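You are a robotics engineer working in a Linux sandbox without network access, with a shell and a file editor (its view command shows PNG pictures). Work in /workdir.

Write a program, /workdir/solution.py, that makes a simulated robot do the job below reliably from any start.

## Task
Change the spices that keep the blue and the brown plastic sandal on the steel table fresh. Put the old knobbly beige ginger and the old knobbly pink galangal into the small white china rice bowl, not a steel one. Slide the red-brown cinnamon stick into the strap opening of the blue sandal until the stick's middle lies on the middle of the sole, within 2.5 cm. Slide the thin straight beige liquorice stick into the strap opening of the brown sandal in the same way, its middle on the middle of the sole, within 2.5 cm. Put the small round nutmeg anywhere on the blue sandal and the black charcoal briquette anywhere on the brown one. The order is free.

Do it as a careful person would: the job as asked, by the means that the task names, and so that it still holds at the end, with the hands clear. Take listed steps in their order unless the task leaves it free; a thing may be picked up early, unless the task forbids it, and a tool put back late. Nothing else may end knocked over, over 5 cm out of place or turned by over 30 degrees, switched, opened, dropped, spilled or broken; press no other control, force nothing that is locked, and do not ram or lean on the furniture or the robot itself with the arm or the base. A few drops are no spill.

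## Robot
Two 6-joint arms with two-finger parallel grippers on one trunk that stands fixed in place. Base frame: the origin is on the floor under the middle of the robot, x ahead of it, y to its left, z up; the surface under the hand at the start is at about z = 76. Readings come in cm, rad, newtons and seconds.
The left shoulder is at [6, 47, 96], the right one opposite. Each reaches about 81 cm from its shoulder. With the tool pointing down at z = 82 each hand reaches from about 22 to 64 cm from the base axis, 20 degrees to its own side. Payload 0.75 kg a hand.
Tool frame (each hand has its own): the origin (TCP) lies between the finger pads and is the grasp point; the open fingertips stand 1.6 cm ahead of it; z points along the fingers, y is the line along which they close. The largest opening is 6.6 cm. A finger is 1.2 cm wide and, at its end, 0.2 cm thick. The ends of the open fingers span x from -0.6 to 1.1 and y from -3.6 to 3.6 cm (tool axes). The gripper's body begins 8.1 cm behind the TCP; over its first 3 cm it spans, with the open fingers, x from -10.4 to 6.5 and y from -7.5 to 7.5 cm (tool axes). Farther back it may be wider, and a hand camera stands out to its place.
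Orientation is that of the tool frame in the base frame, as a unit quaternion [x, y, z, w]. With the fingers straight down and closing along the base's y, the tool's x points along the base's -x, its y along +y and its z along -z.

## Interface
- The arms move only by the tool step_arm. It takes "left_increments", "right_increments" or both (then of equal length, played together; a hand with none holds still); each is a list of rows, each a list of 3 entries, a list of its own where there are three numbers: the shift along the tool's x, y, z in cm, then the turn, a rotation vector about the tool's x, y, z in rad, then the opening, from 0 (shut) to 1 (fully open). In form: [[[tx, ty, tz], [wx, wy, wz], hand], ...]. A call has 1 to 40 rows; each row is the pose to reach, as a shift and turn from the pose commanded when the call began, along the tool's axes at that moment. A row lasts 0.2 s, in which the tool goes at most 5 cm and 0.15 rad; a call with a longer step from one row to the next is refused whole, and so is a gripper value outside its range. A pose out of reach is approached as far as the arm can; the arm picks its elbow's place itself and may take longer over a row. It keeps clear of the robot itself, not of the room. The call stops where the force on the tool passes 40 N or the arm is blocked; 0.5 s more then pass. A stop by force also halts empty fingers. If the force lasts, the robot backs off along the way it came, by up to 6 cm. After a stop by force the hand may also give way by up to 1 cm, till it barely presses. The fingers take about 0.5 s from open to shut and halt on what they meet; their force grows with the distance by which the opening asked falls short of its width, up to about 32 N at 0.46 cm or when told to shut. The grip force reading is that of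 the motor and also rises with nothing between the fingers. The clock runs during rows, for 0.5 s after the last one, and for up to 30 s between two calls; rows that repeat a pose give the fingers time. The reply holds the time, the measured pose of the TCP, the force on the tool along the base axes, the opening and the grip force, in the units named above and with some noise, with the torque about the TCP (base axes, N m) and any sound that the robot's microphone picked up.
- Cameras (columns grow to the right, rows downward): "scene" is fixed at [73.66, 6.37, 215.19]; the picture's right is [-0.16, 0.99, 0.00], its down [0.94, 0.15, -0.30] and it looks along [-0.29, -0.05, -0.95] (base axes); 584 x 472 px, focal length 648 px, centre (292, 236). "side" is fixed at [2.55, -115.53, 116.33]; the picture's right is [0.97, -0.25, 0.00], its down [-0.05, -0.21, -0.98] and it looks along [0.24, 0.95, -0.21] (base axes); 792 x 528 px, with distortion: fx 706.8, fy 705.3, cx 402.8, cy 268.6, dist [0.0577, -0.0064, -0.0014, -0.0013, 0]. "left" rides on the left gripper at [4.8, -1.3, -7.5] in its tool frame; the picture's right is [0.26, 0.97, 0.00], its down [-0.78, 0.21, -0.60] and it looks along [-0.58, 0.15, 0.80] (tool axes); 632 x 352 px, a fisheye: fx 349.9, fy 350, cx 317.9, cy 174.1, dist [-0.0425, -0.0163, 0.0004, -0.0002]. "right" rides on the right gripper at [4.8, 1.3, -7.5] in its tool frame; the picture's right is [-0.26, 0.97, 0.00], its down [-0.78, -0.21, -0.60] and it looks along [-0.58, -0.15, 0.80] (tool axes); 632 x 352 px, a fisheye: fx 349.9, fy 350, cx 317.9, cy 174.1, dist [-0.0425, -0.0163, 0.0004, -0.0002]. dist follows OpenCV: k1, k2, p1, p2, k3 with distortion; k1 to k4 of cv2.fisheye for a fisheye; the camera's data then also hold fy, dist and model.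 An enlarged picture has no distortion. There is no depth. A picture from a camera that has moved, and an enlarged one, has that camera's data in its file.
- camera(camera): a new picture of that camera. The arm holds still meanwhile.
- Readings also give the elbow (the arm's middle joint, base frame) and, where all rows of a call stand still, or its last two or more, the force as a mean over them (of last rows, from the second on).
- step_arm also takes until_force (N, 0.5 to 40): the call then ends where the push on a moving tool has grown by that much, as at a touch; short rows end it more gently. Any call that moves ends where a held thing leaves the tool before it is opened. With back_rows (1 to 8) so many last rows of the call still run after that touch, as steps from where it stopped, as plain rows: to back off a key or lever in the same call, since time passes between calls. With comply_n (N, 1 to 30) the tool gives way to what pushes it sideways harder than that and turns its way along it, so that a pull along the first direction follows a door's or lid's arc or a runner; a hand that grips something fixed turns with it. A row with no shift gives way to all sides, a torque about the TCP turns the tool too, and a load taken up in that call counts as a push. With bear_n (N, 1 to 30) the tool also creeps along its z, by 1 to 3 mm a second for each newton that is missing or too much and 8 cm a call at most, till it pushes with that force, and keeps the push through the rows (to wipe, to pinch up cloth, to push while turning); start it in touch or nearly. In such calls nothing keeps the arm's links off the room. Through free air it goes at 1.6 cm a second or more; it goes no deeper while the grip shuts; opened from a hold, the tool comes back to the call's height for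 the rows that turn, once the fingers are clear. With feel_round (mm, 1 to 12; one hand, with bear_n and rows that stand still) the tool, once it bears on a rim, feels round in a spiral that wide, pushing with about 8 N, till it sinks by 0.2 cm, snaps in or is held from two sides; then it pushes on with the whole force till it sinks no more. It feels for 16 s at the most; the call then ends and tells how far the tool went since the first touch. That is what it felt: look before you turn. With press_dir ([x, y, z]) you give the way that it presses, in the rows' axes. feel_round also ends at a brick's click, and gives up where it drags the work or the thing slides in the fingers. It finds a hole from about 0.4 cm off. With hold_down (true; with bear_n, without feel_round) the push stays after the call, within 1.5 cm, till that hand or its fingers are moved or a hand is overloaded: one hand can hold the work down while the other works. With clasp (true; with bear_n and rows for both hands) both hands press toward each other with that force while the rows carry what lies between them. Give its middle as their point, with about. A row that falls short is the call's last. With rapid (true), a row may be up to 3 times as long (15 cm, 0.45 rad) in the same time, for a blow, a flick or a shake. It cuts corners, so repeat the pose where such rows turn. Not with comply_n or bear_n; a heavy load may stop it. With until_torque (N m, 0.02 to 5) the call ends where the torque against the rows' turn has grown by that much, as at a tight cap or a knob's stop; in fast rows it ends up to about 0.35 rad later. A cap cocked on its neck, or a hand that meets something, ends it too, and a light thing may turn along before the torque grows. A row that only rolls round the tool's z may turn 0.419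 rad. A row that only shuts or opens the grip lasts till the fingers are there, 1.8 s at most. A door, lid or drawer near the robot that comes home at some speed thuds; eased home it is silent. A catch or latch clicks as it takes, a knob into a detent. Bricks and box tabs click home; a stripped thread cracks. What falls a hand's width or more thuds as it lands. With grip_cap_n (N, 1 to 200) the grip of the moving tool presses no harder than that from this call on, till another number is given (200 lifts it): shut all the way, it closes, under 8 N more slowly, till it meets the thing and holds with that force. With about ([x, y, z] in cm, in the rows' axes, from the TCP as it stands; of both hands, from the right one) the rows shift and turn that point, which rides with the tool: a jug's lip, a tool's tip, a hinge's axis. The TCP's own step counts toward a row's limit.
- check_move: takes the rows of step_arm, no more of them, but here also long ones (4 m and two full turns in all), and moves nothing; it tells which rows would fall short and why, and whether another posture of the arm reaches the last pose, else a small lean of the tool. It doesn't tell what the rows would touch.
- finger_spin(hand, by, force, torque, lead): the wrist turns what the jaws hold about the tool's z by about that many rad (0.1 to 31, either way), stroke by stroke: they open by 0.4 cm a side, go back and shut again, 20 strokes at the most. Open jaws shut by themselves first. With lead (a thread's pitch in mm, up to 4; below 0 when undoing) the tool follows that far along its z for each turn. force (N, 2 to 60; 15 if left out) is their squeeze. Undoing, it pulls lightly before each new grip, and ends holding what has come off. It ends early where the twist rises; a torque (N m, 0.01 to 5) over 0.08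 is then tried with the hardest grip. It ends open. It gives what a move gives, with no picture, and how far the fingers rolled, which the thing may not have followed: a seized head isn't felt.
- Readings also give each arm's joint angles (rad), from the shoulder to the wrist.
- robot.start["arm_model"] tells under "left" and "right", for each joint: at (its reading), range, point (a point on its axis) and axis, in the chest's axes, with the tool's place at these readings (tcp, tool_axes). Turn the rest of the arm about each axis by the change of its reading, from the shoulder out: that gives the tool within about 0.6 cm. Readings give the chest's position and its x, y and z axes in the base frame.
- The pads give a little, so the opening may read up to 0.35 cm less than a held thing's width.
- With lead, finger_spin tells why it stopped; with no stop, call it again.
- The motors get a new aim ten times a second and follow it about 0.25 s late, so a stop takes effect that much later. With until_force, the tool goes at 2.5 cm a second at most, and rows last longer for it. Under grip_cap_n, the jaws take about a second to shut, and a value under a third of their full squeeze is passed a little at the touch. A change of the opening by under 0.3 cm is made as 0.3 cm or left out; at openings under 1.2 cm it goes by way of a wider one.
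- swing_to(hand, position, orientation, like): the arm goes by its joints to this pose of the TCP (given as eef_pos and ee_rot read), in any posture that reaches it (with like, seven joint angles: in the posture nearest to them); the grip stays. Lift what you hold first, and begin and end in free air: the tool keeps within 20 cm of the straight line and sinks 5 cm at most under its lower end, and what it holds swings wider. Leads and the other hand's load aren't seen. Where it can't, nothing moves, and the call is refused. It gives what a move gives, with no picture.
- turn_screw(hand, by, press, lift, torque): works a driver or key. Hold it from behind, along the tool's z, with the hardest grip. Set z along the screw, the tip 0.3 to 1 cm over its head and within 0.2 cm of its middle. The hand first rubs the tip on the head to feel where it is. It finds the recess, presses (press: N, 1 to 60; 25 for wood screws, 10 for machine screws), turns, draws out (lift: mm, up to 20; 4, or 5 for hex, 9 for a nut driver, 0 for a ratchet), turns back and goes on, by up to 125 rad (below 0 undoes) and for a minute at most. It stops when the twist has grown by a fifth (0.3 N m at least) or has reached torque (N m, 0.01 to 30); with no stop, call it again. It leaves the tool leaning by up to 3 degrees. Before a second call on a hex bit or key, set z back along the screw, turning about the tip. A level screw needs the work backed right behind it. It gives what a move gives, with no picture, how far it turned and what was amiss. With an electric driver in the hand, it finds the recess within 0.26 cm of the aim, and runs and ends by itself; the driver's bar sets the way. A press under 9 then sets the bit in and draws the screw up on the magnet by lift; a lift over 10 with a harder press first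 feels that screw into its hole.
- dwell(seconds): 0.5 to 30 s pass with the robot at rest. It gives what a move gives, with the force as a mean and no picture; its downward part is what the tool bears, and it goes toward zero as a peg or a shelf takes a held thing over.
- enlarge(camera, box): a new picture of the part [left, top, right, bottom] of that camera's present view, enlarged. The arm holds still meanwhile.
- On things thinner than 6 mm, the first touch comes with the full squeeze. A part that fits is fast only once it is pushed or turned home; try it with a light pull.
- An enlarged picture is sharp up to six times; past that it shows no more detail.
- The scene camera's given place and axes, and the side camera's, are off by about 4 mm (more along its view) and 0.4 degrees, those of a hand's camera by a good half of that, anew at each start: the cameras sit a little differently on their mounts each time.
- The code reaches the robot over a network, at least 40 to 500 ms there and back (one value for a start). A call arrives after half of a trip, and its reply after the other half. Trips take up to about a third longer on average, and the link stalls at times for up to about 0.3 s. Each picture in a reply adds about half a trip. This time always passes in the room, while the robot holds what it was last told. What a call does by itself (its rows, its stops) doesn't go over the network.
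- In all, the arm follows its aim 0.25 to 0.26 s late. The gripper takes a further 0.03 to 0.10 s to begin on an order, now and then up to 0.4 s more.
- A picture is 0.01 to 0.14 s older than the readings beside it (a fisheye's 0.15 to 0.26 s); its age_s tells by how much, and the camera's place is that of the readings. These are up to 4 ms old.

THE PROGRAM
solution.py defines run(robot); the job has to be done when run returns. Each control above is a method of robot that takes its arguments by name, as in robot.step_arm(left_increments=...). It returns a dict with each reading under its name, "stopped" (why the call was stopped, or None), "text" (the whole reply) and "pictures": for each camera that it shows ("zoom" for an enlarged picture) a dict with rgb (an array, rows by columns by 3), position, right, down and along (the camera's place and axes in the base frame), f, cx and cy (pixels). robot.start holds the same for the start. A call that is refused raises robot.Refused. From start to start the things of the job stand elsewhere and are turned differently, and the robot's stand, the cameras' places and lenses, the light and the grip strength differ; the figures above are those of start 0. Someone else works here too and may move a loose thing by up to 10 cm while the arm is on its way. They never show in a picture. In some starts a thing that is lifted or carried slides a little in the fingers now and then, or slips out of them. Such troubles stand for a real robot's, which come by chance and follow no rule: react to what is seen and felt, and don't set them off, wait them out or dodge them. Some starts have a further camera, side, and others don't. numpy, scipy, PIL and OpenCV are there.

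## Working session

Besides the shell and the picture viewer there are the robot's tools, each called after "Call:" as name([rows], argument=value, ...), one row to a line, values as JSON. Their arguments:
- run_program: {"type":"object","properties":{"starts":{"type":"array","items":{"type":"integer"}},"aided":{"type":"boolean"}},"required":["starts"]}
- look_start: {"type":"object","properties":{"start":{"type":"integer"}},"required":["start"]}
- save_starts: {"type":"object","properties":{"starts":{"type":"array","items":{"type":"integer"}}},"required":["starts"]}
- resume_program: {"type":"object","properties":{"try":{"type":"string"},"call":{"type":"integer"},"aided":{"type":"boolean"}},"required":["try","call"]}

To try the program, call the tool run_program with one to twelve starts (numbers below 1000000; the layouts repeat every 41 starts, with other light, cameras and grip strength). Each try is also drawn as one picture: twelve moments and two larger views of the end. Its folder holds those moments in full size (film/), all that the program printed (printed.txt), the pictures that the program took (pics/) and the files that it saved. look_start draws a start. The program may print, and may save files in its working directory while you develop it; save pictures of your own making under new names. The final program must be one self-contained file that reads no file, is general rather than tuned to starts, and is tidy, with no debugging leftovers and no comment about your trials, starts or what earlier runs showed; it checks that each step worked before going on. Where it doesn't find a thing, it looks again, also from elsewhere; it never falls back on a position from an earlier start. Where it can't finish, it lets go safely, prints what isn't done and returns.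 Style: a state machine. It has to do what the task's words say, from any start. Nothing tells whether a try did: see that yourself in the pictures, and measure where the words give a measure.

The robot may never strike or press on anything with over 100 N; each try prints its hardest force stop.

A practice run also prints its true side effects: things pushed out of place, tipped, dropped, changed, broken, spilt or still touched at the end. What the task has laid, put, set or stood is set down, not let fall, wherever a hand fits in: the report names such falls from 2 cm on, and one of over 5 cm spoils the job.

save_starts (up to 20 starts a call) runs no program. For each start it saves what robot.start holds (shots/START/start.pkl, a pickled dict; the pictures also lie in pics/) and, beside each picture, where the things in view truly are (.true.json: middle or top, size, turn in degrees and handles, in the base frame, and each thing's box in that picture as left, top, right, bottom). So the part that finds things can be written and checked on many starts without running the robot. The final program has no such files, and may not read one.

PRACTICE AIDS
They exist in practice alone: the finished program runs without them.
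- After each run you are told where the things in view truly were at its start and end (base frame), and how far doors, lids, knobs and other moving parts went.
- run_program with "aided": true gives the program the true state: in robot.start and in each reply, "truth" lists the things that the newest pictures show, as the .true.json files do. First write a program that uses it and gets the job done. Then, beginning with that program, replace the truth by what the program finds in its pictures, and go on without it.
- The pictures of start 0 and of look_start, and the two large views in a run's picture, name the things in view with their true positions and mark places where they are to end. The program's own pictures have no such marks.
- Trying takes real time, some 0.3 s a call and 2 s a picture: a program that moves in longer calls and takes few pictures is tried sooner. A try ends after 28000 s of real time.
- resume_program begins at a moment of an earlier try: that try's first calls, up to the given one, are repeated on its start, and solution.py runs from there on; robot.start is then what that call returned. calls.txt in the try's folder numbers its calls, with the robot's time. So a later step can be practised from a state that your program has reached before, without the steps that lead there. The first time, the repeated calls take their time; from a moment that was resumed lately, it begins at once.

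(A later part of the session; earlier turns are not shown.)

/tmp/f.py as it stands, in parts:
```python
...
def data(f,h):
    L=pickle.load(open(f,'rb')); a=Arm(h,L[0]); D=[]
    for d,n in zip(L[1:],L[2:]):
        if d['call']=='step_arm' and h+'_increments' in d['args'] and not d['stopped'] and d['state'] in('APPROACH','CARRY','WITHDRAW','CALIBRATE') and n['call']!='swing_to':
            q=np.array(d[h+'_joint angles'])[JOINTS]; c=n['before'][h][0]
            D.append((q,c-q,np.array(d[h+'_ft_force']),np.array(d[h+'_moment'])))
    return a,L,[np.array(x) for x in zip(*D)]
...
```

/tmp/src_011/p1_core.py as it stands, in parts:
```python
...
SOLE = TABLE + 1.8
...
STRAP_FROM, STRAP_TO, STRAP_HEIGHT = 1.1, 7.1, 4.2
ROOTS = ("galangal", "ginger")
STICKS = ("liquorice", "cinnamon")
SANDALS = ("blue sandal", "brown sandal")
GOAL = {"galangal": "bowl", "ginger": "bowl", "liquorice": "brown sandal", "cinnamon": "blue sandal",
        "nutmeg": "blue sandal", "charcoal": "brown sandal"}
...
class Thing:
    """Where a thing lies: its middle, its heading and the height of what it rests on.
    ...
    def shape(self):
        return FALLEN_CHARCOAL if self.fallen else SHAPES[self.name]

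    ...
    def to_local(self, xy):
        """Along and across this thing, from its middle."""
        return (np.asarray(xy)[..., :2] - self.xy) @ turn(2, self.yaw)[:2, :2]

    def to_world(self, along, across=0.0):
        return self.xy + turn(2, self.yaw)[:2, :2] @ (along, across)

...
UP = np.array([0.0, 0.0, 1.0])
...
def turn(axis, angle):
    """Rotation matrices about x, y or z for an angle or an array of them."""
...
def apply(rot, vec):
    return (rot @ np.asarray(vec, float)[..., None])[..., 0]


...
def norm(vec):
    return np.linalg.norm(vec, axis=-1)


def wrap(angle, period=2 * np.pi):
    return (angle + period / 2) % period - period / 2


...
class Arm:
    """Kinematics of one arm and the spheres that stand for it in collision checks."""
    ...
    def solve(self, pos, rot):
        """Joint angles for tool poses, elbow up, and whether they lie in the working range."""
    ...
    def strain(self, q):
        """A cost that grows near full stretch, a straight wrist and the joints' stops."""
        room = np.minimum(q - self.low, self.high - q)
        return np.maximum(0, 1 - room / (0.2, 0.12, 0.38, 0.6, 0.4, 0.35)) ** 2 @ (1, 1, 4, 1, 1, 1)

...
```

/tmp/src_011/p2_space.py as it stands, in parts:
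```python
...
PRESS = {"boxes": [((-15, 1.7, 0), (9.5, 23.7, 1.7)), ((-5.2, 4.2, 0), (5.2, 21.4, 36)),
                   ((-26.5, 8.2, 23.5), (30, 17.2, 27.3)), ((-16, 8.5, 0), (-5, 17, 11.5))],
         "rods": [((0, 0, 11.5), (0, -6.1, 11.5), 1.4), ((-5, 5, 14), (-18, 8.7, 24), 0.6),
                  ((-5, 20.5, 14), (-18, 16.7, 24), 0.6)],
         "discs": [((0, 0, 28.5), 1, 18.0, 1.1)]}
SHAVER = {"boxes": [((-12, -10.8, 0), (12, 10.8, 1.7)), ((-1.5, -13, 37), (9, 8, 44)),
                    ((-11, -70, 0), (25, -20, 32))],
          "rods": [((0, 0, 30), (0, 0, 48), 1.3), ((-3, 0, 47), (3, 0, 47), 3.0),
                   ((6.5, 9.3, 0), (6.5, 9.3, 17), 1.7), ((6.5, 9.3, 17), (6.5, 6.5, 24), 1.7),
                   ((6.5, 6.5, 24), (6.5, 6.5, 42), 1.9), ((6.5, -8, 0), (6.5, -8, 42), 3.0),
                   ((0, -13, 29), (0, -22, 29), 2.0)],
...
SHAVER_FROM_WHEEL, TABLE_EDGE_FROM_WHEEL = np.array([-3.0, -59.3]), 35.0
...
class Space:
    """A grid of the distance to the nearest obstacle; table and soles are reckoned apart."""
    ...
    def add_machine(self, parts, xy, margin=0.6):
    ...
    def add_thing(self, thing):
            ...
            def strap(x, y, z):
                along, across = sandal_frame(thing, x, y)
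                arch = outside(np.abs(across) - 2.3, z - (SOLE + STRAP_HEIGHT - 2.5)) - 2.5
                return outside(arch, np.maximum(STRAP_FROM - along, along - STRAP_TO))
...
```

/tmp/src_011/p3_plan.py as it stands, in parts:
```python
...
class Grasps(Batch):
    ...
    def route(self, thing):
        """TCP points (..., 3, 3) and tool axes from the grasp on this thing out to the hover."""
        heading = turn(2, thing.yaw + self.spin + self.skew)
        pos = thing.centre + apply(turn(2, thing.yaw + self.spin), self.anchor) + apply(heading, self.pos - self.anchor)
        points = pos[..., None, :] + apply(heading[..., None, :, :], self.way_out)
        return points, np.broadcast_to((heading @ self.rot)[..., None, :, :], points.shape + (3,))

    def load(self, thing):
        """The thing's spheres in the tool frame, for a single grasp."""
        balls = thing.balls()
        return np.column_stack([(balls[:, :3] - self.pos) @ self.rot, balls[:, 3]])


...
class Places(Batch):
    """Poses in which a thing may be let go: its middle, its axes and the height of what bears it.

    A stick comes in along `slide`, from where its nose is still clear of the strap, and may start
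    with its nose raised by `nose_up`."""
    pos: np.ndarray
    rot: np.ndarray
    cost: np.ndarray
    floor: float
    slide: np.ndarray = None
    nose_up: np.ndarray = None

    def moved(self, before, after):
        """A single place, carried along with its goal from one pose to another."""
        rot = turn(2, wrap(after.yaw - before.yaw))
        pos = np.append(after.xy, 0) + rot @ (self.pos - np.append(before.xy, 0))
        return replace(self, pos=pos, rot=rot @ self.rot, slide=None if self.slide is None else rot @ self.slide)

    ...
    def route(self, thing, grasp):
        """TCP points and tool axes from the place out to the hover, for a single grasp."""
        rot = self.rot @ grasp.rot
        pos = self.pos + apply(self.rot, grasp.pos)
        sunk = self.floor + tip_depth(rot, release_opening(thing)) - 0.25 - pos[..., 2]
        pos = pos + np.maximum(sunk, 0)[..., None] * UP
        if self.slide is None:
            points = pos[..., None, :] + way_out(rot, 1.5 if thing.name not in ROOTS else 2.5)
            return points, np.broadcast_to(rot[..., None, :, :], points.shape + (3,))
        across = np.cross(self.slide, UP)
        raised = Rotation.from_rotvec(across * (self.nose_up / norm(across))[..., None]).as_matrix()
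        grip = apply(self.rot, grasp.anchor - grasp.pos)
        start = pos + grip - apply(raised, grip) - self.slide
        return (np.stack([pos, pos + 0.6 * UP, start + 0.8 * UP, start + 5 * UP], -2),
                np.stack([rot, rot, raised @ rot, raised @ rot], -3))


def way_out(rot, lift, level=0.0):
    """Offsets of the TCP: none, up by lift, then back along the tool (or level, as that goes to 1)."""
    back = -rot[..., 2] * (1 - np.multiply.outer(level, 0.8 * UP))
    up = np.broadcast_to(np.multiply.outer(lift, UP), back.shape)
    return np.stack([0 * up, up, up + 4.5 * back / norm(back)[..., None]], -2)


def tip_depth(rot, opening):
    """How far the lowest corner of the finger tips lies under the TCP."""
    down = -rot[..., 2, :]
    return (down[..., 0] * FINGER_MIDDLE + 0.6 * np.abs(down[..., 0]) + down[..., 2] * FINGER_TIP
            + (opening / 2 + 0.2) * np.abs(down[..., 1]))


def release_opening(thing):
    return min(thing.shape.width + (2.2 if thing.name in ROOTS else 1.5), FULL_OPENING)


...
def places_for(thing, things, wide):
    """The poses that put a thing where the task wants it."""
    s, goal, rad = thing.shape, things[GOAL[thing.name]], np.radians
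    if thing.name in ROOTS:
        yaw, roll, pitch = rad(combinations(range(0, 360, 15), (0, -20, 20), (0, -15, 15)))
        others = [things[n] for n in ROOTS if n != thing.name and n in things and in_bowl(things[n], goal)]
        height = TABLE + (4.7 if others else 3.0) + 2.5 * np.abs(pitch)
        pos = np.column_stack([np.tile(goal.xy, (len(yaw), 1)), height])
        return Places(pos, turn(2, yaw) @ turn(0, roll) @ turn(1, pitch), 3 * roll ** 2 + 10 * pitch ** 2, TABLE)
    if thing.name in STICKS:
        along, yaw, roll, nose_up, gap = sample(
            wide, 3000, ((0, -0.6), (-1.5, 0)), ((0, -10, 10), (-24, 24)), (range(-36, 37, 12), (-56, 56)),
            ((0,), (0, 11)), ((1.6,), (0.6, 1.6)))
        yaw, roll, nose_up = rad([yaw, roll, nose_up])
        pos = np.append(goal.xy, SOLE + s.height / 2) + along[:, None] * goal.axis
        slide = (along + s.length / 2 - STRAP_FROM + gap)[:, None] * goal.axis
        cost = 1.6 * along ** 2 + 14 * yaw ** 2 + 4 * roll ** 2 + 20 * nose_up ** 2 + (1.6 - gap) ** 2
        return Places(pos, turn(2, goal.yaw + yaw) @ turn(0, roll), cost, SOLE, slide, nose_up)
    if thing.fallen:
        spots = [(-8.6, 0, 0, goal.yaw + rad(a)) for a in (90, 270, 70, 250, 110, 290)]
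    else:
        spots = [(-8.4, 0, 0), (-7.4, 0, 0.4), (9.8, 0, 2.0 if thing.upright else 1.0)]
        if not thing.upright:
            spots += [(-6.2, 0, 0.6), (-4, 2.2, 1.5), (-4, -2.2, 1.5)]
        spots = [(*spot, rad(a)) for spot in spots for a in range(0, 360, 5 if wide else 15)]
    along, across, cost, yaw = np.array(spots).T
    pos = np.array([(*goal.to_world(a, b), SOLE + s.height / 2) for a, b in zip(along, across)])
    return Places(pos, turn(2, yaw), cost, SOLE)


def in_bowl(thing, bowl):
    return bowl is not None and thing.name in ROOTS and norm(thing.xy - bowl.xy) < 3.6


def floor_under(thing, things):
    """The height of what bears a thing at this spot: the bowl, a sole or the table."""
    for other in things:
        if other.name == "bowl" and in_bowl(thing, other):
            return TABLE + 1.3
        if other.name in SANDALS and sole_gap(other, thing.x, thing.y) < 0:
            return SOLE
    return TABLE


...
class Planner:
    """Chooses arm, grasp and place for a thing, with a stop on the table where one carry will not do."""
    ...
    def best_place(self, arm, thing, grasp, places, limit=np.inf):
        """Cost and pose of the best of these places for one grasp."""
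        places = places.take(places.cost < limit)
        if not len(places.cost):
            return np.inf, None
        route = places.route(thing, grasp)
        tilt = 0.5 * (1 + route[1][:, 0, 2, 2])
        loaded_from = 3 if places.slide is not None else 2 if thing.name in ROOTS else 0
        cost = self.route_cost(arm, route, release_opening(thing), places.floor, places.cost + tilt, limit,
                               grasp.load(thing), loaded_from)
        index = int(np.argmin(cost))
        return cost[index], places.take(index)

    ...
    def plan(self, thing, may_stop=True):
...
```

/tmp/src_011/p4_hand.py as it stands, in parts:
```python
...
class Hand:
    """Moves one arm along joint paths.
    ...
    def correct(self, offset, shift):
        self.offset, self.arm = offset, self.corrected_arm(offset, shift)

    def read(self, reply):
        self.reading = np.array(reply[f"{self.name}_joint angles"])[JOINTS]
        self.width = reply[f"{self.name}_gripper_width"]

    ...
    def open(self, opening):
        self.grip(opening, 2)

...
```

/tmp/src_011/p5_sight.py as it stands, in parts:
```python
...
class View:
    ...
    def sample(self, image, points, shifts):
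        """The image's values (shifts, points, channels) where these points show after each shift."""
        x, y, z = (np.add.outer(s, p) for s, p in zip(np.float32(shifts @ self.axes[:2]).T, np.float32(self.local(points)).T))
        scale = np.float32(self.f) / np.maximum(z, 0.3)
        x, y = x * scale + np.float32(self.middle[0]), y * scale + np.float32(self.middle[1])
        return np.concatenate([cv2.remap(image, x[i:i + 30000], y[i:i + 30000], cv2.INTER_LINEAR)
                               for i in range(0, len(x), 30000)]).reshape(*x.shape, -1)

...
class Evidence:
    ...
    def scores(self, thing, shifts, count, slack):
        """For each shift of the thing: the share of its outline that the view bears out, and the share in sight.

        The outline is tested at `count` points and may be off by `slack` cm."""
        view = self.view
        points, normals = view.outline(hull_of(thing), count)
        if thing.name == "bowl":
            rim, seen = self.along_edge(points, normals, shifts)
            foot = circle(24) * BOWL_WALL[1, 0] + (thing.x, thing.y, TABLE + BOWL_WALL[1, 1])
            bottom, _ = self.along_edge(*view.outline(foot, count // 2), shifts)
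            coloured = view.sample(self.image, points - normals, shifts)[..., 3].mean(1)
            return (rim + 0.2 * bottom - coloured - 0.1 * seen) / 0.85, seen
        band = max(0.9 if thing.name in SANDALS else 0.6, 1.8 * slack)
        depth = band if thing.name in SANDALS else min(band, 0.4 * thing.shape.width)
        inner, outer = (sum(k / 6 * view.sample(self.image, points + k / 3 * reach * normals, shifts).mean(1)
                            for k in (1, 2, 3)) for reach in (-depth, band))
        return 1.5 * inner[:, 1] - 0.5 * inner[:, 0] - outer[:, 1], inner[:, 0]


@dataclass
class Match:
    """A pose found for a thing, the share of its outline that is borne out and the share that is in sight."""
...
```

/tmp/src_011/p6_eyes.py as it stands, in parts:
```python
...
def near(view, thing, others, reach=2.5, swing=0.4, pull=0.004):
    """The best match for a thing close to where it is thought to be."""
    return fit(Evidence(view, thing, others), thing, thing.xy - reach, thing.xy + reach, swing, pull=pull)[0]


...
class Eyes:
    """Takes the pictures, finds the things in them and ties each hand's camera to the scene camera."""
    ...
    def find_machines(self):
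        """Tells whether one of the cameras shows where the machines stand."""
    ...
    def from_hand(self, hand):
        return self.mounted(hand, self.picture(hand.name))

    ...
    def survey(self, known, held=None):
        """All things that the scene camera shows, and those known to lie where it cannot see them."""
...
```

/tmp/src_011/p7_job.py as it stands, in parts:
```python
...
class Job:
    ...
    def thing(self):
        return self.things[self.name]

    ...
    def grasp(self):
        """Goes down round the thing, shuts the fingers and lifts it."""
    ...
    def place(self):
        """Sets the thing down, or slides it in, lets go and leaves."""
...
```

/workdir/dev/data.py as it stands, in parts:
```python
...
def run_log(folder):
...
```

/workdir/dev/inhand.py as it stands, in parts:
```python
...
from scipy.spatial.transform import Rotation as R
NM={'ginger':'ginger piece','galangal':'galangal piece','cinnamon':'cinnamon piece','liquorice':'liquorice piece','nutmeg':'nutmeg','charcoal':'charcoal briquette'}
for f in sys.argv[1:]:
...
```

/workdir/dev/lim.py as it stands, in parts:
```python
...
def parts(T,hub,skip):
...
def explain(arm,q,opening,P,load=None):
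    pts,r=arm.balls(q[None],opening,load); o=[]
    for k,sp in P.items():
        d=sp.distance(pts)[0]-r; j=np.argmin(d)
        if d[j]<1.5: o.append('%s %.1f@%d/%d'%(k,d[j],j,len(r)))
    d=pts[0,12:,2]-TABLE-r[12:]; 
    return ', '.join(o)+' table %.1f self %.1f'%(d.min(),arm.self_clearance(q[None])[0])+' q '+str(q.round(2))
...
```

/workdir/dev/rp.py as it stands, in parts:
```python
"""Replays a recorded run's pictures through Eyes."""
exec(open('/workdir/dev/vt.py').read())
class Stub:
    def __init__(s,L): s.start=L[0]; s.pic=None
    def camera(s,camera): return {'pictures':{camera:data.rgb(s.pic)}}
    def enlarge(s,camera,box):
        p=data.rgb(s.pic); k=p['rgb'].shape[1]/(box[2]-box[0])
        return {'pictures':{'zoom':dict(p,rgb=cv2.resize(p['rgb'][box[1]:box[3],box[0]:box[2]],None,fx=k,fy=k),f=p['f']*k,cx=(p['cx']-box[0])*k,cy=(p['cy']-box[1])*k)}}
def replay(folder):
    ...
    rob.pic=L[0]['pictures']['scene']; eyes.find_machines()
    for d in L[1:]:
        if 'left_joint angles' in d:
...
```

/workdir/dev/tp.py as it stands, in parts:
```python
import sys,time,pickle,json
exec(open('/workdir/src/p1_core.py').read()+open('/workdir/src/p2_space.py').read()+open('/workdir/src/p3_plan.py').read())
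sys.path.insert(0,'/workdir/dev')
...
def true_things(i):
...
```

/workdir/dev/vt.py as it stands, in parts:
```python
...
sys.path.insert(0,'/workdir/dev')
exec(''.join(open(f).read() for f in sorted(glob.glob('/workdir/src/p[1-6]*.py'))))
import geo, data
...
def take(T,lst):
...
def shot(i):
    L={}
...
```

```bash
cd /workdir; sed -i "s#glob.glob('/workdir/src/p\[1-6\]\*.py')#glob.glob(os.environ.get('SRC','/workdir/src')+'/p[1-6]*.py')#" dev/vt.py; cat > dev/vr.py <<'E'
"""Vision regression: vr.py starts | surveys folders... | goals folders..."""
exec(open('/workdir/dev/rp.py').read())
def diff(F,T,held=None):
    o=''
    for n,t in T.items():
        if n==held or t.floor<70: continue
        if n not in F: o+=' %s:none'%n[:3]; continue
        e=norm(F[n].xy-t.xy); a=abs(wrap(F[n].yaw-t.yaw,2*np.pi if n in SANDALS else np.pi)) if n in SANDALS+STICKS+ROOTS else 0
        if in_bowl(t,T['bowl']):
            if not in_bowl(F[n],F.get('bowl')): o+=' %s:notinbowl'%n[:3]
        elif e>1.5 or a>.25: o+=' %s:%.1f/%d'%(n[:3],e,np.degrees(a))
    return o
def setup(f):
    L=data.run_log(f); rob=Stub(L); hands={n:Hand(rob,n) for n in('left','right')}
    rob.start=dict(L[0],pictures={c:data.rgb(p) for c,p in L[0]['pictures'].items()}); eyes=Eyes(rob,hands)
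    rob.pic=L[0]['pictures']['scene']; eyes.find_machines(); T={}; take(T,L[0]['truth'])
    for d,nx in zip(L[1:],L[2:]+[L[-1]]):
        if 'left_joint angles' in d:
            for h in hands.values(): h.read(d)
        if d.get('truth'): take(T,d['truth'])
        if d['call']=='camera':
            rob.pic=d['pictures'][d['args']['camera']]
            if 'offsets' in d:
                for n,h in hands.items(): h.correct(nx['offsets'][n][:6],nx['offsets'][n][6:]); h.load=d['loads'][n]
            yield d,eyes,hands,T,{n:Thing(**t) for n,t in d.get('things',{}).items()}
mode=sys.argv[1]
if mode=='starts':
  for i in range(int(sys.argv[2]),int(sys.argv[3])):
    s,T,hub=shot(i); rob=Stub([s]); hands={n:Hand(rob,n) for n in('left','right')}; eyes=Eyes(rob,hands)
    rob.pic=dict(s['pictures']['scene'],file='/workdir/shots/%d/pics/000_scene.png'%i); eyes.find_machines()
    o=diff(eyes.survey({}),T)
    if o: print(i,o,flush=True)
if mode=='surveys':
  for f in sys.argv[2:]:
    o=''
    for d,eyes,hands,T,K in setup(f):
        if d['state']=='SURVEY' and d['args']['camera']=='scene':
            e=diff(eyes.survey(K),T)
            if e: o+=' [%d%s]'%(d['index'],e)
    print(f[5:],o,flush=True)
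if mode=='goals':
  for f in sys.argv[2:]:
    o=''
    for d,eyes,hands,T,K in setup(f):
        c=d['args']['camera']
        if d['state']=='CHECK_GOAL' and c!='scene':
            v=eyes.from_hand(hands[c]); g=K[GOAL[d['name']]]; K.pop(d['name']); m=near(v,g,K.values(),1.5,.15,pull=.06)
            o+=' | %d %s q%.1f s%.1f %.1f/%d'%(d['index'],d['name'][:3],m.quality,m.seen,norm(m.thing.xy-g.xy),np.degrees(wrap(m.thing.yaw-g.yaw)))
    print(f[5:],o,flush=True)
if mode=='aims':
  for f in sys.argv[2:]:
    o=''
    for d,eyes,hands,T,K in setup(f):
        c=d['args']['camera']
        if d['state']=='AIM' and c!='scene':
            v=eyes.from_hand(hands[c]); g=K[d['name']]; m=near(v,g,K.values(),2.0,pull=.025)
            if not m.is_clear or norm(m.thing.xy-g.xy)>.9: o+=' | %d %s q%.1f s%.1f %.1f'%(d['index'],d['name'][:3],m.quality,m.seen,norm(m.thing.xy-g.xy))
    print(f[5:],o,flush=True)
E
python - <<'E'
import re
p='/workdir/src/p5_sight.py'; s=open(p).read()
old=s[s.index("        inner, outer = (sum(k / 6"):s.index("@dataclass\nclass Match")]
new='''        inner, outer = (sum(k / 6 * view.sample(self.image, points + k / 3 * reach * normals, shifts)
                            for k in (1, 2, 3)) for reach in (-depth, band))
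        seen, like = np.moveaxis(inner * (0.3 + 0.7 * outer[..., :1]), -1, 0)  # an edge needs both its sides
        return (1.5 * like - 0.5 * inner[..., 0] * (0.3 + 0.7 * outer[..., 0]) - outer[..., 1]).mean(1), seen.mean(1)


'''
new=new.replace("0.5 * inner[..., 0] * (0.3 + 0.7 * outer[..., 0])","0.5 * seen")
open(p,'w').write(s.replace(old,new))
E
export OMP_NUM_THREADS=1; (for m in goals aims surveys; do SRC=/tmp/src_011 python dev/vr.py $m runs/01[01]_*; done > /tmp/vr_old.txt 2>&1 &  for m in goals aims surveys; do python dev/vr.py $m runs/01[01]_*; done > /tmp/vr_new.txt 2>&1; wait); cat /tmp/vr_old.txt; echo; cat /tmp/vr_new.txt
```

```text
Traceback (most recent call last):
  File "/workdir/dev/vr.py", line 44, in <module>
    for d,eyes,hands,T,K in setup(f):
                            ~~~~~^^^
  File "/workdir/dev/vr.py", line 24, in setup
    for n,h in hands.items(): h.correct(nx['offsets'][n][:6],nx['offsets'][n][6:]); h.load=d['loads'][n]
                                                                                           ~^^^^^^^^^
KeyError: 'loads'
Traceback (most recent call last):
  File "/workdir/dev/vr.py", line 53, in <module>
    for d,eyes,hands,T,K in setup(f):
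                            ~~~~~^^^
  File "/workdir/dev/vr.py", line 24, in setup
    for n,h in hands.items(): h.correct(nx['offsets'][n][:6],nx['offsets'][n][6:]); h.load=d['loads'][n]
                                                                                           ~^^^^^^^^^
KeyError: 'loads'
Traceback (most recent call last):
  File "/workdir/dev/vr.py", line 36, in <module>
    for d,eyes,hands,T,K in setup(f):
                            ~~~~~^^^
  File "/workdir/dev/vr.py", line 24, in setup
    for n,h in hands.items(): h.correct(nx['offsets'][n][:6],nx['offsets'][n][6:]); h.load=d['loads'][n]
                                                                                           ~^^^^^^^^^
KeyError: 'loads'

Traceback (most recent call last):
  File "/workdir/dev/vr.py", line 44, in <module>
    for d,eyes,hands,T,K in setup(f):
                            ~~~~~^^^
  File "/workdir/dev/vr.py", line 24, in setup
    for n,h in hands.items(): h.correct(nx['offsets'][n][:6],nx['offsets'][n][6:]); h.load=d['loads'][n]
                                                                                           ~^^^^^^^^^
KeyError: 'loads'
Traceback (most recent call last):
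  File "/workdir/dev/vr.py", line 53, in <module>
    for d,eyes,hands,T,K in setup(f):
                            ~~~~~^^^
  File "/workdir/dev/vr.py", line 24, in setup
    for n,h in hands.items(): h.correct(nx['offsets'][n][:6],nx['offsets'][n][6:]); h.load=d['loads'][n]
                                                                                           ~^^^^^^^^^
KeyError: 'loads'
Traceback (most recent call last):
  File "/workdir/dev/vr.py", line 36, in <module>
    for d,eyes,hands,T,K in setup(f):
                            ~~~~~^^^
  File "/workdir/dev/vr.py", line 24, in setup
    for n,h in hands.items(): h.correct(nx['offsets'][n][:6],nx['offsets'][n][6:]); h.load=d['loads'][n]
                                                                                           ~^^^^^^^^^
KeyError: 'loads'
```

```bash
cd /workdir; sed -i "s/h.load=d\['loads'\]\[n\]/h.load=d.get('loads',{}).get(n)/" dev/vr.py; export OMP_NUM_THREADS=1; (for m in goals aims surveys; do SRC=/tmp/src_011 python dev/vr.py $m runs/01[01]_*; done > /tmp/vr_old.txt 2>&1 &  for m in goals aims surveys; do python dev/vr.py $m runs/01[01]_*; done > /tmp/vr_new.txt 2>&1; wait); cat /tmp/vr_old.txt; echo; cat /tmp/vr_new.txt
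```

```text
010_start0  | 30 gal q0.3 s0.4 0.7/0 | 35 gal q0.4 s0.4 0.8/0 | 74 gin q0.1 s0.0 0.3/0 | 98 gin q0.2 s0.4 0.6/0 | 103 gin q0.2 s0.4 0.9/0 | 129 liq q1.0 s0.3 0.0/3 | 159 cin q1.0 s0.3 0.4/-2 | 189 cin q1.0 s0.3 0.2/0 | 219 nut q1.0 s0.3 0.5/-1 | 279 cha q-0.2 s0.2 0.4/-7 | 284 cha q-0.3 s0.2 0.2/-4
010_start1  | 32 gal q0.5 s0.4 0.3/0 | 37 gal q0.4 s0.4 0.2/0 | 62 gin q0.2 s0.4 0.5/0 | 67 gin q0.2 s0.4 0.3/0 | 90 liq q1.0 s0.2 0.2/0 | 115 cin q1.0 s0.3 0.3/-3 | 137 nut q1.0 s0.5 1.0/-2 | 167 cha q0.3 s0.4 0.3/0 | 172 cha q0.3 s0.4 0.4/0
010_start2  | 31 gal q0.5 s0.4 0.3/0 | 36 gal q0.4 s0.4 0.1/0 | 60 gin q0.3 s0.4 0.2/0 | 65 gin q0.3 s0.4 0.1/0 | 88 liq q1.0 s0.3 0.2/-2 | 113 cin q1.0 s0.3 0.1/0 | 140 nut q0.8 s0.5 0.3/1 | 165 cha q-0.1 s0.6 0.3/-5 | 170 cha q-0.1 s0.6 0.2/-3
010_start4  | 29 gal q0.4 s0.4 0.4/0 | 34 gal q0.5 s0.4 0.3/0 | 59 gin q0.0 s0.0 0.0/0 | 85 gin q0.3 s0.4 0.5/0 | 91 gin q0.4 s0.4 0.4/0 | 114 liq q1.0 s0.3 0.1/0 | 143 cin q0.9 s0.3 0.2/0 | 167 nut q1.0 s0.5 0.6/2 | 193 cha q0.1 s0.5 0.0/0 | 198 cha q0.1 s0.5 0.2/-2
011_start11  | 30 gal q0.4 s0.3 0.1/0 | 55 gin q0.5 s0.3 0.4/0 | 77 liq q0.9 s0.2 0.2/0 | 102 cin q1.0 s0.2 0.4/3 | 129 nut q1.0 s0.4 0.6/0 | 153 cha q0.3 s0.1 0.2/-3
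011_start15  | 32 gal q0.7 s0.3 0.2/0 | 59 gin q0.7 s0.3 0.6/0 | 88 liq q1.0 s0.3 0.2/1 | 117 cin q1.0 s0.3 1.2/0 | 144 nut q1.0 s0.4 0.3/0 | 172 cha q0.8 s0.2 0.3/2
011_start16  | 31 gal q0.0 s0.0 0.0/0 | 61 gal q0.5 s0.3 0.8/0 | 87 gin q0.0 s0.0 0.0/0 | 173 liq q0.8 s0.2 0.3/0 | 178 liq q0.9 s0.2 0.2/2 | 209 cin q0.9 s0.2 0.1/2 | 236 nut q1.0 s0.3 0.6/-2 | 264 cha q0.0 s0.0 0.0/0
011_start17  | 30 gal q0.5 s0.3 0.2/0 | 51 gin q0.8 s0.3 0.3/0 | 74 liq q1.0 s0.3 0.2/0 | 103 cin q1.0 s0.2 0.3/1 | 129 nut q1.0 s0.3 0.2/-1 | 152 cha q0.9 s0.3 0.4/-2
011_start3  | 35 gal q0.6 s0.3 0.2/0 | 73 gin q0.0 s0.0 0.0/0 | 96 gin q0.5 s0.3 0.5/0 | 126 liq q0.8 s0.2 0.0/0 | 154 cin q1.0 s0.2 0.0/-1 | 182 nut q1.0 s0.3 0.3/0 | 209 cha q0.0 s0.0 0.0/0
011_start5  | 36 gal q0.7 s0.3 0.3/0 | 65 gin q0.7 s0.3 0.1/0 | 88 liq q1.0 s0.2 0.6/0 | 117 cin q1.0 s0.3 0.3/2 | 147 nut q0.9 s0.5 0.7/-12 | 174 cha q0.6 s0.2 0.9/5 | 181 cha q0.7 s0.2 0.9/6
010_start0  | 238 cha q0.6 s0.4 0.8 | 245 cha q0.7 s0.4 1.0 | 251 cha q0.6 s0.5 0.4 | 257 cha q0.5 s0.4 0.6 | 264 cha q0.6 s0.5 0.3 | 271 cha q0.6 s0.4 0.8
010_start1 
010_start2 
010_start4  | 260 gal q0.4 s0.9 0.7
011_start11 
011_start15 
011_start16  | 45 gal q-0.1 s1.0 1.0 | 103 gin q0.4 s1.0 0.1 | 111 gin q0.5 s1.0 0.1
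011_start17 
011_start3  | 199 cha q0.6 s0.4 1.5
011_start5  | 24 gal q0.9 s0.5 1.2
010_start0  [7 gin:1.6/0 gal:1.6/1 cin:1.7/0 liq:1.7/0 nut:1.8/0 bro:1.6/0] [19 gin:1.6/0 gal:1.6/1 cin:1.8/0 liq:1.7/0 nut:1.8/0] [46 gin:1.6/1 cin:1.8/0 liq:1.6/0 nut:1.8/0 blu:1.6/0 bro:1.7/0] [61 gin:1.7/0 bow:1.5/0 cin:1.8/0 liq:1.6/0 nut:1.8/0 blu:1.6/0 bro:1.7/0] [88 gin:1.6/1 cin:1.7/0 liq:1.6/0 nut:1.8/0 bro:1.6/0] [114 cin:1.7/0 liq:1.7/0 nut:1.8/0 bro:1.6/0] [143 bow:1.5/0 cin:1.8/0 liq:1.6/3 nut:1.8/0 blu:1.6/0] [173 cin:1.5/0 liq:1.6/2 nut:1.7/0 blu:1.6/0 bro:1.7/0] [206 liq:1.6/1 nut:1.8/0 bro:1.6/0] [235 bow:1.5/0 liq:1.6/4 nut:1.7/0 cha:1.5/0 bro:1.7/0] [242 liq:1.6/2 nut:1.6/0 bro:1.7/0] [249 liq:1.6/5 nut:1.6/0 bro:1.7/0] [255 liq:1.6/4 nut:1.6/0] [261 liq:1.6/8 nut:1.7/0 cha:1.5/0] [268 liq:1.6/4 nut:1.6/0 bro:1.8/0] [296 liq:1.6/6 nut:1.6/0 bro:1.7/0]
010_start1 
010_start2 
010_start4  [227 gal:notinbowl] [241 gal:notinbowl] [258 gal:notinbowl] [264 gal:notinbowl] [277 gal:notinbowl]
011_start11 
011_start15 
011_start16 
011_start17 
011_start3 
011_start5  [195 nut:20.1/0]

010_start0  | 30 gal q0.3 s0.4 0.7/0 | 35 gal q0.4 s0.4 0.8/0 | 74 gin q0.1 s0.0 0.3/0 | 98 gin q0.2 s0.4 0.6/0 | 103 gin q0.2 s0.4 0.9/0 | 129 liq q1.0 s0.3 0.0/3 | 159 cin q1.0 s0.2 0.4/-2 | 189 cin q1.0 s0.3 0.3/0 | 219 nut q1.0 s0.3 0.2/-4 | 279 cha q-0.2 s0.2 0.4/-7 | 284 cha q-0.3 s0.2 0.2/-4
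010_start1  | 32 gal q0.5 s0.4 0.3/0 | 37 gal q0.4 s0.4 0.2/0 | 62 gin q0.2 s0.4 0.5/0 | 67 gin q0.2 s0.4 0.3/0 | 90 liq q1.0 s0.2 0.2/0 | 115 cin q1.0 s0.2 0.3/-3 | 137 nut q1.0 s0.3 0.4/-1 | 167 cha q0.3 s0.4 0.2/1 | 172 cha q0.3 s0.4 0.3/2
010_start2  | 31 gal q0.5 s0.4 0.3/0 | 36 gal q0.4 s0.4 0.1/0 | 60 gin q0.3 s0.4 0.2/0 | 65 gin q0.3 s0.4 0.1/0 | 88 liq q1.0 s0.3 0.0/-2 | 113 cin q1.0 s0.2 0.2/0 | 140 nut q0.8 s0.4 0.4/1 | 165 cha q-0.0 s0.5 0.1/-2 | 170 cha q-0.0 s0.5 0.2/-3
010_start4  | 29 gal q0.4 s0.4 0.4/0 | 34 gal q0.5 s0.4 0.3/0 | 59 gin q0.0 s0.0 0.0/0 | 85 gin q0.3 s0.4 0.5/0 | 91 gin q0.4 s0.4 0.4/0 | 114 liq q1.0 s0.3 0.2/0 | 143 cin q1.0 s0.2 0.2/0 | 167 nut q1.0 s0.3 0.6/2 | 193 cha q0.1 s0.4 0.1/-1 | 198 cha q0.1 s0.5 0.0/0
011_start11  | 30 gal q0.4 s0.3 0.1/0 | 55 gin q0.5 s0.3 0.4/0 | 77 liq q0.9 s0.2 0.2/1 | 102 cin q1.0 s0.2 0.4/2 | 129 nut q1.0 s0.3 0.5/0 | 153 cha q0.3 s0.1 0.3/-1
011_start15  | 32 gal q0.7 s0.3 0.2/0 | 59 gin q0.7 s0.3 0.6/0 | 88 liq q1.0 s0.3 0.3/1 | 117 cin q0.8 s0.2 0.3/1 | 144 nut q1.0 s0.3 0.3/0 | 172 cha q0.9 s0.2 0.4/0
011_start16  | 31 gal q0.0 s0.0 0.0/0 | 61 gal q0.5 s0.3 0.8/0 | 87 gin q0.0 s0.0 0.0/0 | 173 liq q0.8 s0.2 0.2/3 | 178 liq q0.8 s0.2 0.2/1 | 209 cin q0.9 s0.2 0.3/2 | 236 nut q1.0 s0.2 0.3/-2 | 264 cha q0.0 s0.0 0.0/0
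011_start17  | 30 gal q0.5 s0.3 0.2/0 | 51 gin q0.8 s0.3 0.3/0 | 74 liq q1.0 s0.2 0.2/0 | 103 cin q1.0 s0.2 0.2/1 | 129 nut q1.0 s0.3 0.2/-1 | 152 cha q0.9 s0.2 0.3/-3
011_start3  | 35 gal q0.6 s0.3 0.2/0 | 73 gin q0.0 s0.0 0.0/0 | 96 gin q0.5 s0.3 0.5/0 | 126 liq q0.7 s0.1 0.0/0 | 154 cin q1.0 s0.2 0.2/-1 | 182 nut q1.0 s0.3 0.1/0 | 209 cha q0.0 s0.0 0.0/0
011_start5  | 36 gal q0.7 s0.3 0.3/0 | 65 gin q0.7 s0.3 0.1/0 | 88 liq q1.0 s0.2 0.6/0 | 117 cin q1.0 s0.3 0.1/2 | 147 nut q0.9 s0.2 0.0/0 | 174 cha q0.6 s0.2 0.9/5 | 181 cha q0.7 s0.2 0.9/6
010_start0  | 238 cha q0.6 s0.4 0.8 | 245 cha q0.7 s0.4 1.0 | 251 cha q0.6 s0.5 0.4 | 257 cha q0.5 s0.4 0.7 | 264 cha q0.6 s0.4 0.9 | 271 cha q0.6 s0.4 0.8
010_start1 
010_start2 
010_start4  | 260 gal q0.5 s0.6 0.5
011_start11 
011_start15 
011_start16  | 45 gal q-0.1 s0.9 1.0 | 103 gin q0.4 s1.0 0.1 | 111 gin q0.5 s1.0 0.1 | 120 gin q0.6 s0.8 0.1
011_start17 
011_start3  | 199 cha q0.6 s0.4 1.5
011_start5  | 24 gal q0.9 s0.5 1.3
010_start0  [7 gin:1.6/0 gal:1.6/1 cin:1.7/0 liq:1.6/0 nut:1.8/0 bro:1.6/0] [19 gin:1.6/0 gal:1.6/1 cin:1.8/0 liq:1.6/0 nut:1.8/0] [46 gin:1.6/1 cin:1.8/0 liq:1.6/0 nut:1.8/0 blu:1.6/0 bro:1.7/0] [61 gin:1.7/0 bow:1.5/0 cin:1.8/0 liq:1.6/0 nut:1.8/0 blu:1.6/0 bro:1.7/0] [88 gin:1.6/1 cin:1.7/0 liq:1.6/0 nut:1.8/0 bro:1.6/0] [114 cin:1.7/0 liq:1.6/0 nut:1.8/0 bro:1.6/0] [143 bow:1.5/0 cin:1.8/0 liq:1.6/4 nut:1.8/0 blu:1.6/0] [173 cin:1.5/0 liq:1.6/2 nut:1.8/0 blu:1.6/0 bro:1.7/0] [206 liq:1.6/1 nut:1.8/0 bro:1.6/0] [235 bow:1.5/0 liq:1.6/4 nut:1.7/0 cha:1.5/0 bro:1.7/0] [242 liq:1.6/2 nut:1.6/0 bro:1.7/0] [249 liq:1.6/5 nut:1.6/0 bro:1.7/0] [255 liq:1.6/3 nut:1.6/0] [261 liq:1.6/8 nut:1.7/0 cha:1.5/0] [268 liq:1.6/3 nut:1.6/0 bro:1.8/0] [296 liq:1.6/4 nut:1.6/0 bro:1.7/0]
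010_start1 
010_start2 
010_start4  [227 gal:notinbowl] [241 gal:notinbowl] [258 gal:notinbowl] [264 gal:notinbowl] [277 gal:notinbowl]
011_start11 
011_start15 
011_start16 
011_start17 
011_start3 
011_start5 
```

```bash
cd /workdir; python - <<'E'
p='/workdir/src/p3_plan.py'; s=open(p).read()
old=s[s.index("    A stick comes in along `slide`"):s.index("    def moved(self")]
new='''    A stick comes in along `slide`, from where its nose is still clear of the strap.  To let the hand
    lean less or more, its nose may be raised by the angles `nose_up` at the slide's end and start."""
    pos: np.ndarray
    rot: np.ndarray
    cost: np.ndarray
    floor: float
    slide: np.ndarray = None
    nose_up: np.ndarray = None

'''
s=s.replace(old,new)
old=s[s.index("        rot = self.rot @ grasp.rot\n        pos = self.pos + apply"):s.index("def way_out(")]
new='''        pos, rot = self.held(thing, grasp, 0 if self.slide is None else self.nose_up[..., 0])
        if self.slide is None:
            points = pos[..., None, :] + way_out(rot, 1.5 if thing.name not in ROOTS else 2.5)
            return points, np.broadcast_to(rot[..., None, :, :], points.shape + (3,))
        start, start_rot = self.held(thing, grasp, self.nose_up[..., 1])
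        start = start - self.slide
        return (np.stack([pos, pos + 0.6 * UP, start + 0.8 * UP, start + 4.5 * UP], -2),
                np.stack([rot, rot, start_rot, start_rot], -3))

    def held(self, thing, grasp, nose_up):
        """The tool's pose with the thing at its place, tipped about the grip, neither sinking into the floor."""
        across = np.cross(self.rot[..., 0], UP)
        tipped = Rotation.from_rotvec(across * np.asarray(nose_up)[..., None]).as_matrix() @ self.rot
        pos, rot = self.pos + apply(self.rot, grasp.anchor) + apply(tipped, grasp.pos - grasp.anchor), tipped @ grasp.rot
        dip = thing.shape.length / 2 * np.abs(np.sin(nose_up)) + grasp.anchor[0] * np.sin(nose_up)
        sunk = self.floor + tip_depth(rot, release_opening(thing)) - 0.25 - pos[..., 2]
        return pos + np.maximum(sunk, dip)[..., None] * UP, rot


'''
s=s.replace(old,new)
old=s[s.index("        along, yaw, roll, nose_up, gap = sample("):s.index("    along, across, cost, yaw = np.array(spots).T")]
new='''        along, yaw, roll, last, first, gap = sample(
            wide, 8000, ((0, -0.6), (-1.3, 0)), ((0, -10, 10), (-24, 24)), (range(-36, 37, 12), (-56, 56)),
            ((0,), (-2, 13)), ((0,), (-20, 11)), ((1.6,), (0.7, 1.6)))
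        yaw, roll, last, first = rad([yaw, roll, last, first])
        pos = np.append(goal.xy, SOLE + s.height / 2) + along[:, None] * goal.axis
        rot, cost = turn(2, goal.yaw + yaw) @ turn(0, roll), 1.6 * along ** 2 + 14 * yaw ** 2 + 4 * roll ** 2
        if is_threaded(thing, goal):
            return Places(pos, rot, cost, SOLE)
        slide = (along + s.length / 2 - STRAP_FROM + gap)[:, None] * goal.axis
        cost += 14 * last ** 2 + np.where(first > 0, 20, 8) * first ** 2 + (1.6 - gap) ** 2
        return Places(pos, rot, cost, SOLE, slide, np.column_stack([last, first]))
    spots = [(-8.4, 0, 0), (-7.4, 0, 0.4), (-9.4, 0, 1.0), (9.8, 0, 2.0 if thing.name == "charcoal" else 1.0)]
    if thing.name == "nutmeg":
        spots += [(-6.2, 0, 0.6), (-4, 2.2, 1.5), (-4, -2.2, 1.5)]
    spots = [(*spot, rad(a)) for spot in spots for a in range(0, 360, 5 if wide else 15)]
'''
s=s.replace(old,new)
s=s.replace('''def floor_under(''','''def is_threaded(thing, sandal):
    """Whether a thing is a stick that lies on the sole with one end under the strap."""
    if thing.name not in STICKS:
        return False
    along, across = sandal.to_local(thing.xy)
    half = thing.shape.length / 2 * abs(thing.axis @ sandal.axis)
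    return abs(across) < 3.5 and along - half < STRAP_FROM < along + half


def floor_under(''')
s=s.replace("loaded_from = 3 if places.slide is not None else 2 if thing.name in ROOTS else 0",
"loaded_from = 2 if thing.name in ROOTS else 3 if thing.name in STICKS and places.floor == SOLE else 0")
open(p,'w').write(s)
E
python dev/tp.py 6 12 14 9 5 13 16 25 26 28
```

```text
6 gal:l11.7/t30/0.2 gin:r6.3/t12/2.7 gin:l1.9/t19/1.0 liq:l6.7/t34/0.1 cin:r0.4/t19/2.0 nut:r0.0/t10/1.8 cha:l1.5/t40/1.3 17s
12 gal:l15.9/t35/0.1 gal:l1.9/t10/1.0 gin:l2.5/t40/1.4 liq:l9.7/t34/0.1 cin:r0.7/t19/2.0 nut:r0.0/t10/2.8 cha:l2.6/t59/1.2 16s
14 gal:l2.2/t19/1.0 gin:r11.6/t34/0.3 gin:l0.1/t0/1.5 liq:l1.3/t19/1.6 cin:r9.0/t30/0.1 nut:r1.6/t19/1.5 cha:l0.2/t19/2.2 23s
9 gal:NONE gin:r5.7/t0/3.0 gin:l1.7/t10/1.0 liq:r12.2/t10/0.1 cin:r0.2/t10/2.1 nut:r0.0/t0/2.9 cha:l7.2/t50/1.0 27s
5 gal:l13.7/t31/0.1 gin:l1.5/t40/1.4 liq:l7.3/t12/0.5 cin:r0.4/t10/2.0 nut:r0.0/t0/1.9 cha:l5.0/t40/1.6 10s
13 gal:l6.8/t32/0.3 gin:l1.0/t19/1.2 liq:l4.1/t18/0.9 cin:r0.5/t10/2.0 nut:r0.0/t10/2.8 cha:l0.9/t40/2.7 4s
16 gal:r10.9/t27/1.6 gal:l5.7/t40/0.2 gin:r12.0/t34/1.1 gin:l3.8/t38/0.5 liq:r3.7/t1/1.3 cin:r4.4/t10/1.2 nut:r1.6/t19/1.6 cha:l0.7/t40/2.2 9s
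25 gal:l4.3/t33/0.4 gin:r7.0/t30/1.3 gin:l1.9/t19/1.0 liq:r0.1/t10/1.7 cin:r2.7/t21/0.9 nut:r1.0/t30/1.8 cha:r0.8/t40/2.7 5s
26 gal:r6.8/t22/0.1 gin:r4.5/t30/0.6 liq:r2.9/t0/1.2 cin:r3.5/t16/0.8 nut:r1.5/t30/1.2 cha:r1.1/t40/1.6 5s
28 gal:l6.2/t31/0.5 gin:l0.1/t0/1.5 liq:l4.6/t18/0.7 cin:r0.6/t29/1.7 nut:l0.0/t0/2.9 cha:l1.1/t40/1.7 4s
```

```bash
cd /workdir; cat > dev/ex.py <<'E'
"""Explains one plan: ex.py start:name[:skip,skip] ..."""
import sys; sys.path.insert(0,'/workdir/dev')
from lim import *
def planner(i,n,skip,T=None):
    s=load(i); arms=[Arm(h,s) for h in('left','right')]; T0,hub=true_things(i); T=T or T0
    sp=Space(); sp.add_machine(PRESS,hub); sp.add_machine(SHAVER,hub+SHAVER_FROM_WHEEL)
    T={m:t for m,t in T.items() if m[:3] not in skip}
    for m,t in T.items():
        if m!=n: sp.add_thing(t)
    return Planner(arms,{'left':sp,'right':sp},T,hub[0]-35),T,hub
if __name__=='__main__':
  for a in sys.argv[1:]:
    i,n,*skip=a.split(':'); i=int(i); n=[m for m in GOAL if m.startswith(n)][0]; skip=skip[0].split(',') if skip else []
    pl,T,hub=planner(i,n,skip); P=pl.plan(T[n]); print(a,P and (P.arm.name,round(P.cost,1),P.is_stop))
    if not P: continue
    Q=parts(T,hub,[n]); g=P.grasp
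    if n in STICKS:
        pts,rots=P.place.route(T[n],g); G=T[GOAL[n]]
        print('   along %.1f nose_up'%G.to_local(P.place.pos)[0],np.degrees(P.place.nose_up).round(),'roll %d yaw %d'%(np.degrees(np.arcsin(P.place.rot[2,1])),np.degrees(wrap(np.arctan2(P.place.rot[1,0],P.place.rot[0,0])-G.yaw))),'grip',g.anchor[0],'cost g %.1f p %.1f'%(g.cost,P.place.cost)); op=release_opening(T[n])
    else: pts,rots=g.route(T[n]); op=g.opening; print('   skew %d grip %.1f open %.1f cost %.1f'%(np.degrees(g.skew),g.anchor[0],op,g.cost))
    q=P.arm.solve(pts,rots)[0]
    for k in range(len(q)): print('   t%d strain %.1f'%(np.degrees(np.arccos(-rots[k,2,2])),P.arm.strain(q[k])),explain(P.arm,q[k],op,Q))
E
python dev/ex.py 6:liq:gal 12:liq:gal 14:cin:gin 6:gal 12:gal 14:gin 9:liq:gal,cha
```

```text
6:liq:gal ('left', np.float64(7.3), False)
   along -0.6 nose_up [  5. -12.] roll 1 yaw -2 grip -2.25 cost g 0.2 p 1.2
   t17 strain 0.8 press rods0 0.0@34/56, brown sandal 0.0@16/56 table 4.4 self 5.6 q [ 0.58  1.08  0.71 -0.17  1.09 -2.47]
   t17 strain 0.8 press rods0 0.2@34/56, brown sandal 0.4@16/56 table 5.0 self 5.5 q [ 0.58  1.07  0.71 -0.16  1.11 -2.47]
   t34 strain 0.0 press rods0 0.0@34/56, brown sandal 1.1@45/56 table 5.6 self 5.7 q [ 0.6   0.98  0.93 -0.46  0.77 -2.24]
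   t34 strain 0.0  table 9.3 self 5.7 q [ 0.6   0.93  0.91 -0.43  0.84 -2.29]
12:liq:gal ('left', np.float64(9.7), False)
   along -1.2 nose_up [ 7. -7.] roll 2 yaw -2 grip -2.25 cost g 0.7 p 2.7
   t27 strain 1.4 press rods0 0.4@33/56, brown sandal 0.1@22/56 table 4.1 self 5.7 q [ 0.61  1.12  0.66 -0.37  1.02  0.97]
   t27 strain 1.4 press rods0 0.5@33/56, brown sandal 0.6@19/56 table 4.7 self 5.7 q [ 0.61  1.11  0.66 -0.36  1.03  0.96]
   t41 strain 0.1 press rods0 0.1@33/56, brown sandal 0.3@40/56 table 4.8 self 5.7 q [ 0.63  1.07  0.81 -0.68  0.82  1.2 ]
   t41 strain 0.2  table 8.5 self 5.7 q [ 0.63  1.01  0.8  -0.64  0.88  1.15]
14:cin:gin ('right', np.float64(9.0), False)
   along -0.8 nose_up [ 6. -7.] roll -17 yaw -1 grip -2.7 cost g 0.7 p 1.7
   t25 strain 1.7 shaver 0.4@33/56, blue sandal 0.1@16/56 table 4.2 self 5.7 q [ 0.62  1.12  0.64 -0.24  1.   -2.19]
   t25 strain 1.7 shaver 0.7@33/56, blue sandal 0.3@16/56 table 4.8 self 5.7 q [ 0.62  1.11  0.64 -0.23  1.01 -2.19]
   t38 strain 0.8 shaver 0.2@33/56, blue sandal 0.1@44/56 table 5.1 self 5.7 q [ 0.63  1.1   0.72 -0.5   0.81 -2.03]
   t38 strain 0.9 shaver 0.3@39/56 table 8.8 self 5.7 q [ 0.63  1.05  0.69 -0.47  0.88 -2.08]
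6:gal ('left', np.float64(11.7), False)
   skew -8 grip 1.4 open 6.2 cost 2.2
   t30 strain 2.8 press rods0 1.3@28/56, brown sandal 0.8@20/56 table 3.9 self 5.5 q [ 0.63  1.16  0.59 -0.47  1.09 -2.5 ]
   t30 strain 2.8  table 5.4 self 5.5 q [ 0.63  1.14  0.58 -0.46  1.12 -2.51]
   t30 strain 0.6  table 9.3 self 5.5 q [ 0.66  0.99  0.73 -0.47  1.12 -2.47]
12:gal ('left', np.float64(15.9), True)
   skew -5 grip -1.5 open 6.3 cost 1.8
   t35 strain 3.6 press rods0 0.1@33/56, brown sandal 0.1@40/56 table 3.8 self 5.7 q [ 0.62  1.19  0.57 -0.54  1.03  0.94]
   t35 strain 3.3 press rods0 0.7@33/56 table 5.3 self 5.7 q [ 0.62  1.16  0.56 -0.53  1.05  0.92]
   t35 strain 0.3  table 9.0 self 5.7 q [ 0.65  1.    0.76 -0.56  1.04  0.98]
14:gin ('right', np.float64(13.2), True)
   skew -3 grip 2.0 open 6.1 cost 3.1
   t34 strain 0.6 shaver 0.4@39/56, blue sandal 0.3@44/56 table 3.7 self 5.7 q [ 0.64  1.1   0.74 -0.46  0.84 -1.98]
   t34 strain 0.6 shaver 0.8@22/56, blue sandal 1.5@20/56 table 5.2 self 5.7 q [ 0.64  1.08  0.73 -0.45  0.86 -2.  ]
   t34 strain 0.0  table 8.9 self 5.7 q [ 0.67  0.91  0.93 -0.47  0.84 -1.95]
9:liq:gal,cha ('right', np.float64(12.2), False)
   along -0.6 nose_up [  1. -16.] roll -47 yaw -14 grip -2.55 cost g 0.9 p 4.9
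   t48 strain 1.2 brown sandal 0.1@23/56 table 2.7 self 5.7 q [0.61 1.16 0.73 0.72 0.62 0.43]
   t48 strain 1.0 brown sandal 0.1@19/56 table 3.3 self 5.7 q [0.61 1.15 0.73 0.71 0.62 0.44]
   t53 strain 1.4  table 3.8 self 5.7 q [0.63 1.15 0.73 0.63 0.41 0.32]
   t53 strain 0.8  table 7.5 self 5.7 q [0.63 1.09 0.74 0.55 0.46 0.39]
```

```bash
cd /workdir; cat > /tmp/t3.py <<'E'
import sys; sys.path.insert(0,'/workdir/dev')
from ex import *
for i,sn,root,stick,skip in((9,'brown sandal','galangal','liquorice',['cha']),(9,'brown sandal','galangal','liquorice',[]),(12,'brown sandal','galangal','liquorice',[]),(6,'brown sandal','galangal','liquorice',[]),(14,'blue sandal','ginger','cinnamon',[]),(5,'brown sandal','galangal','liquorice',[])):
  for d,side in((3.6,0),(2.5,2.5),(2.5,-2.5)):
    T,hub=true_things(i); S=T[sn]; sh=S.to_world(d,side)-S.xy
    for n in(sn,root): T[n]=replace(T[n],x=T[n].x+sh[0],y=T[n].y+sh[1])
    pl,T1,_=planner(i,root,skip,T); P=pl.plan(T1[root]); o='%s %.1f %s'%(P.arm.name,P.cost,P.is_stop) if P else None
    pl,T1,_=planner(i,stick,skip+[root[:3]],T); P=pl.plan(T1[stick]); print(i,skip,d,side,o,'|',P and '%s %.1f %s'%(P.arm.name,P.cost,P.is_stop),flush=True)
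E
python /tmp/t3.py
```

```text
9 ['cha'] 3.6 0 left 11.5 False | right 6.7 False
9 ['cha'] 2.5 2.5 right 13.3 True | right 6.3 False
9 ['cha'] 2.5 -2.5 left 19.2 True | right 10.7 False
9 [] 3.6 0 right 15.1 True | right 6.7 False
9 [] 2.5 2.5 right 13.3 True | right 6.3 False
9 [] 2.5 -2.5 None | right 10.7 False
12 [] 3.6 0 left 5.5 False | left 4.5 False
12 [] 2.5 2.5 left 7.5 False | left 5.7 False
12 [] 2.5 -2.5 left 8.5 False | left 5.6 False
6 [] 3.6 0 left 8.1 False | left 2.8 False
6 [] 2.5 2.5 left 8.0 False | left 3.4 False
6 [] 2.5 -2.5 left 8.7 False | left 4.2 False
14 [] 3.6 0 right 9.3 True | right 3.9 False
14 [] 2.5 2.5 right 12.3 True | right 5.6 False
14 [] 2.5 -2.5 right 9.5 True | right 4.8 False
5 [] 3.6 0 left 8.3 False | left 3.5 False
5 [] 2.5 2.5 left 13.2 False | left 6.8 False
5 [] 2.5 -2.5 left 6.5 False | left 2.7 False
```

```bash
cd /workdir; python dev/rv.py 011_start16:103 011_start16:45
```

```text
011_start16:103 AIM {'gin': '0.4/1.0', 'nut': '0.8/0.5'}
011_start16:45 AIM {'gal': '-0.2/0.8'}
```

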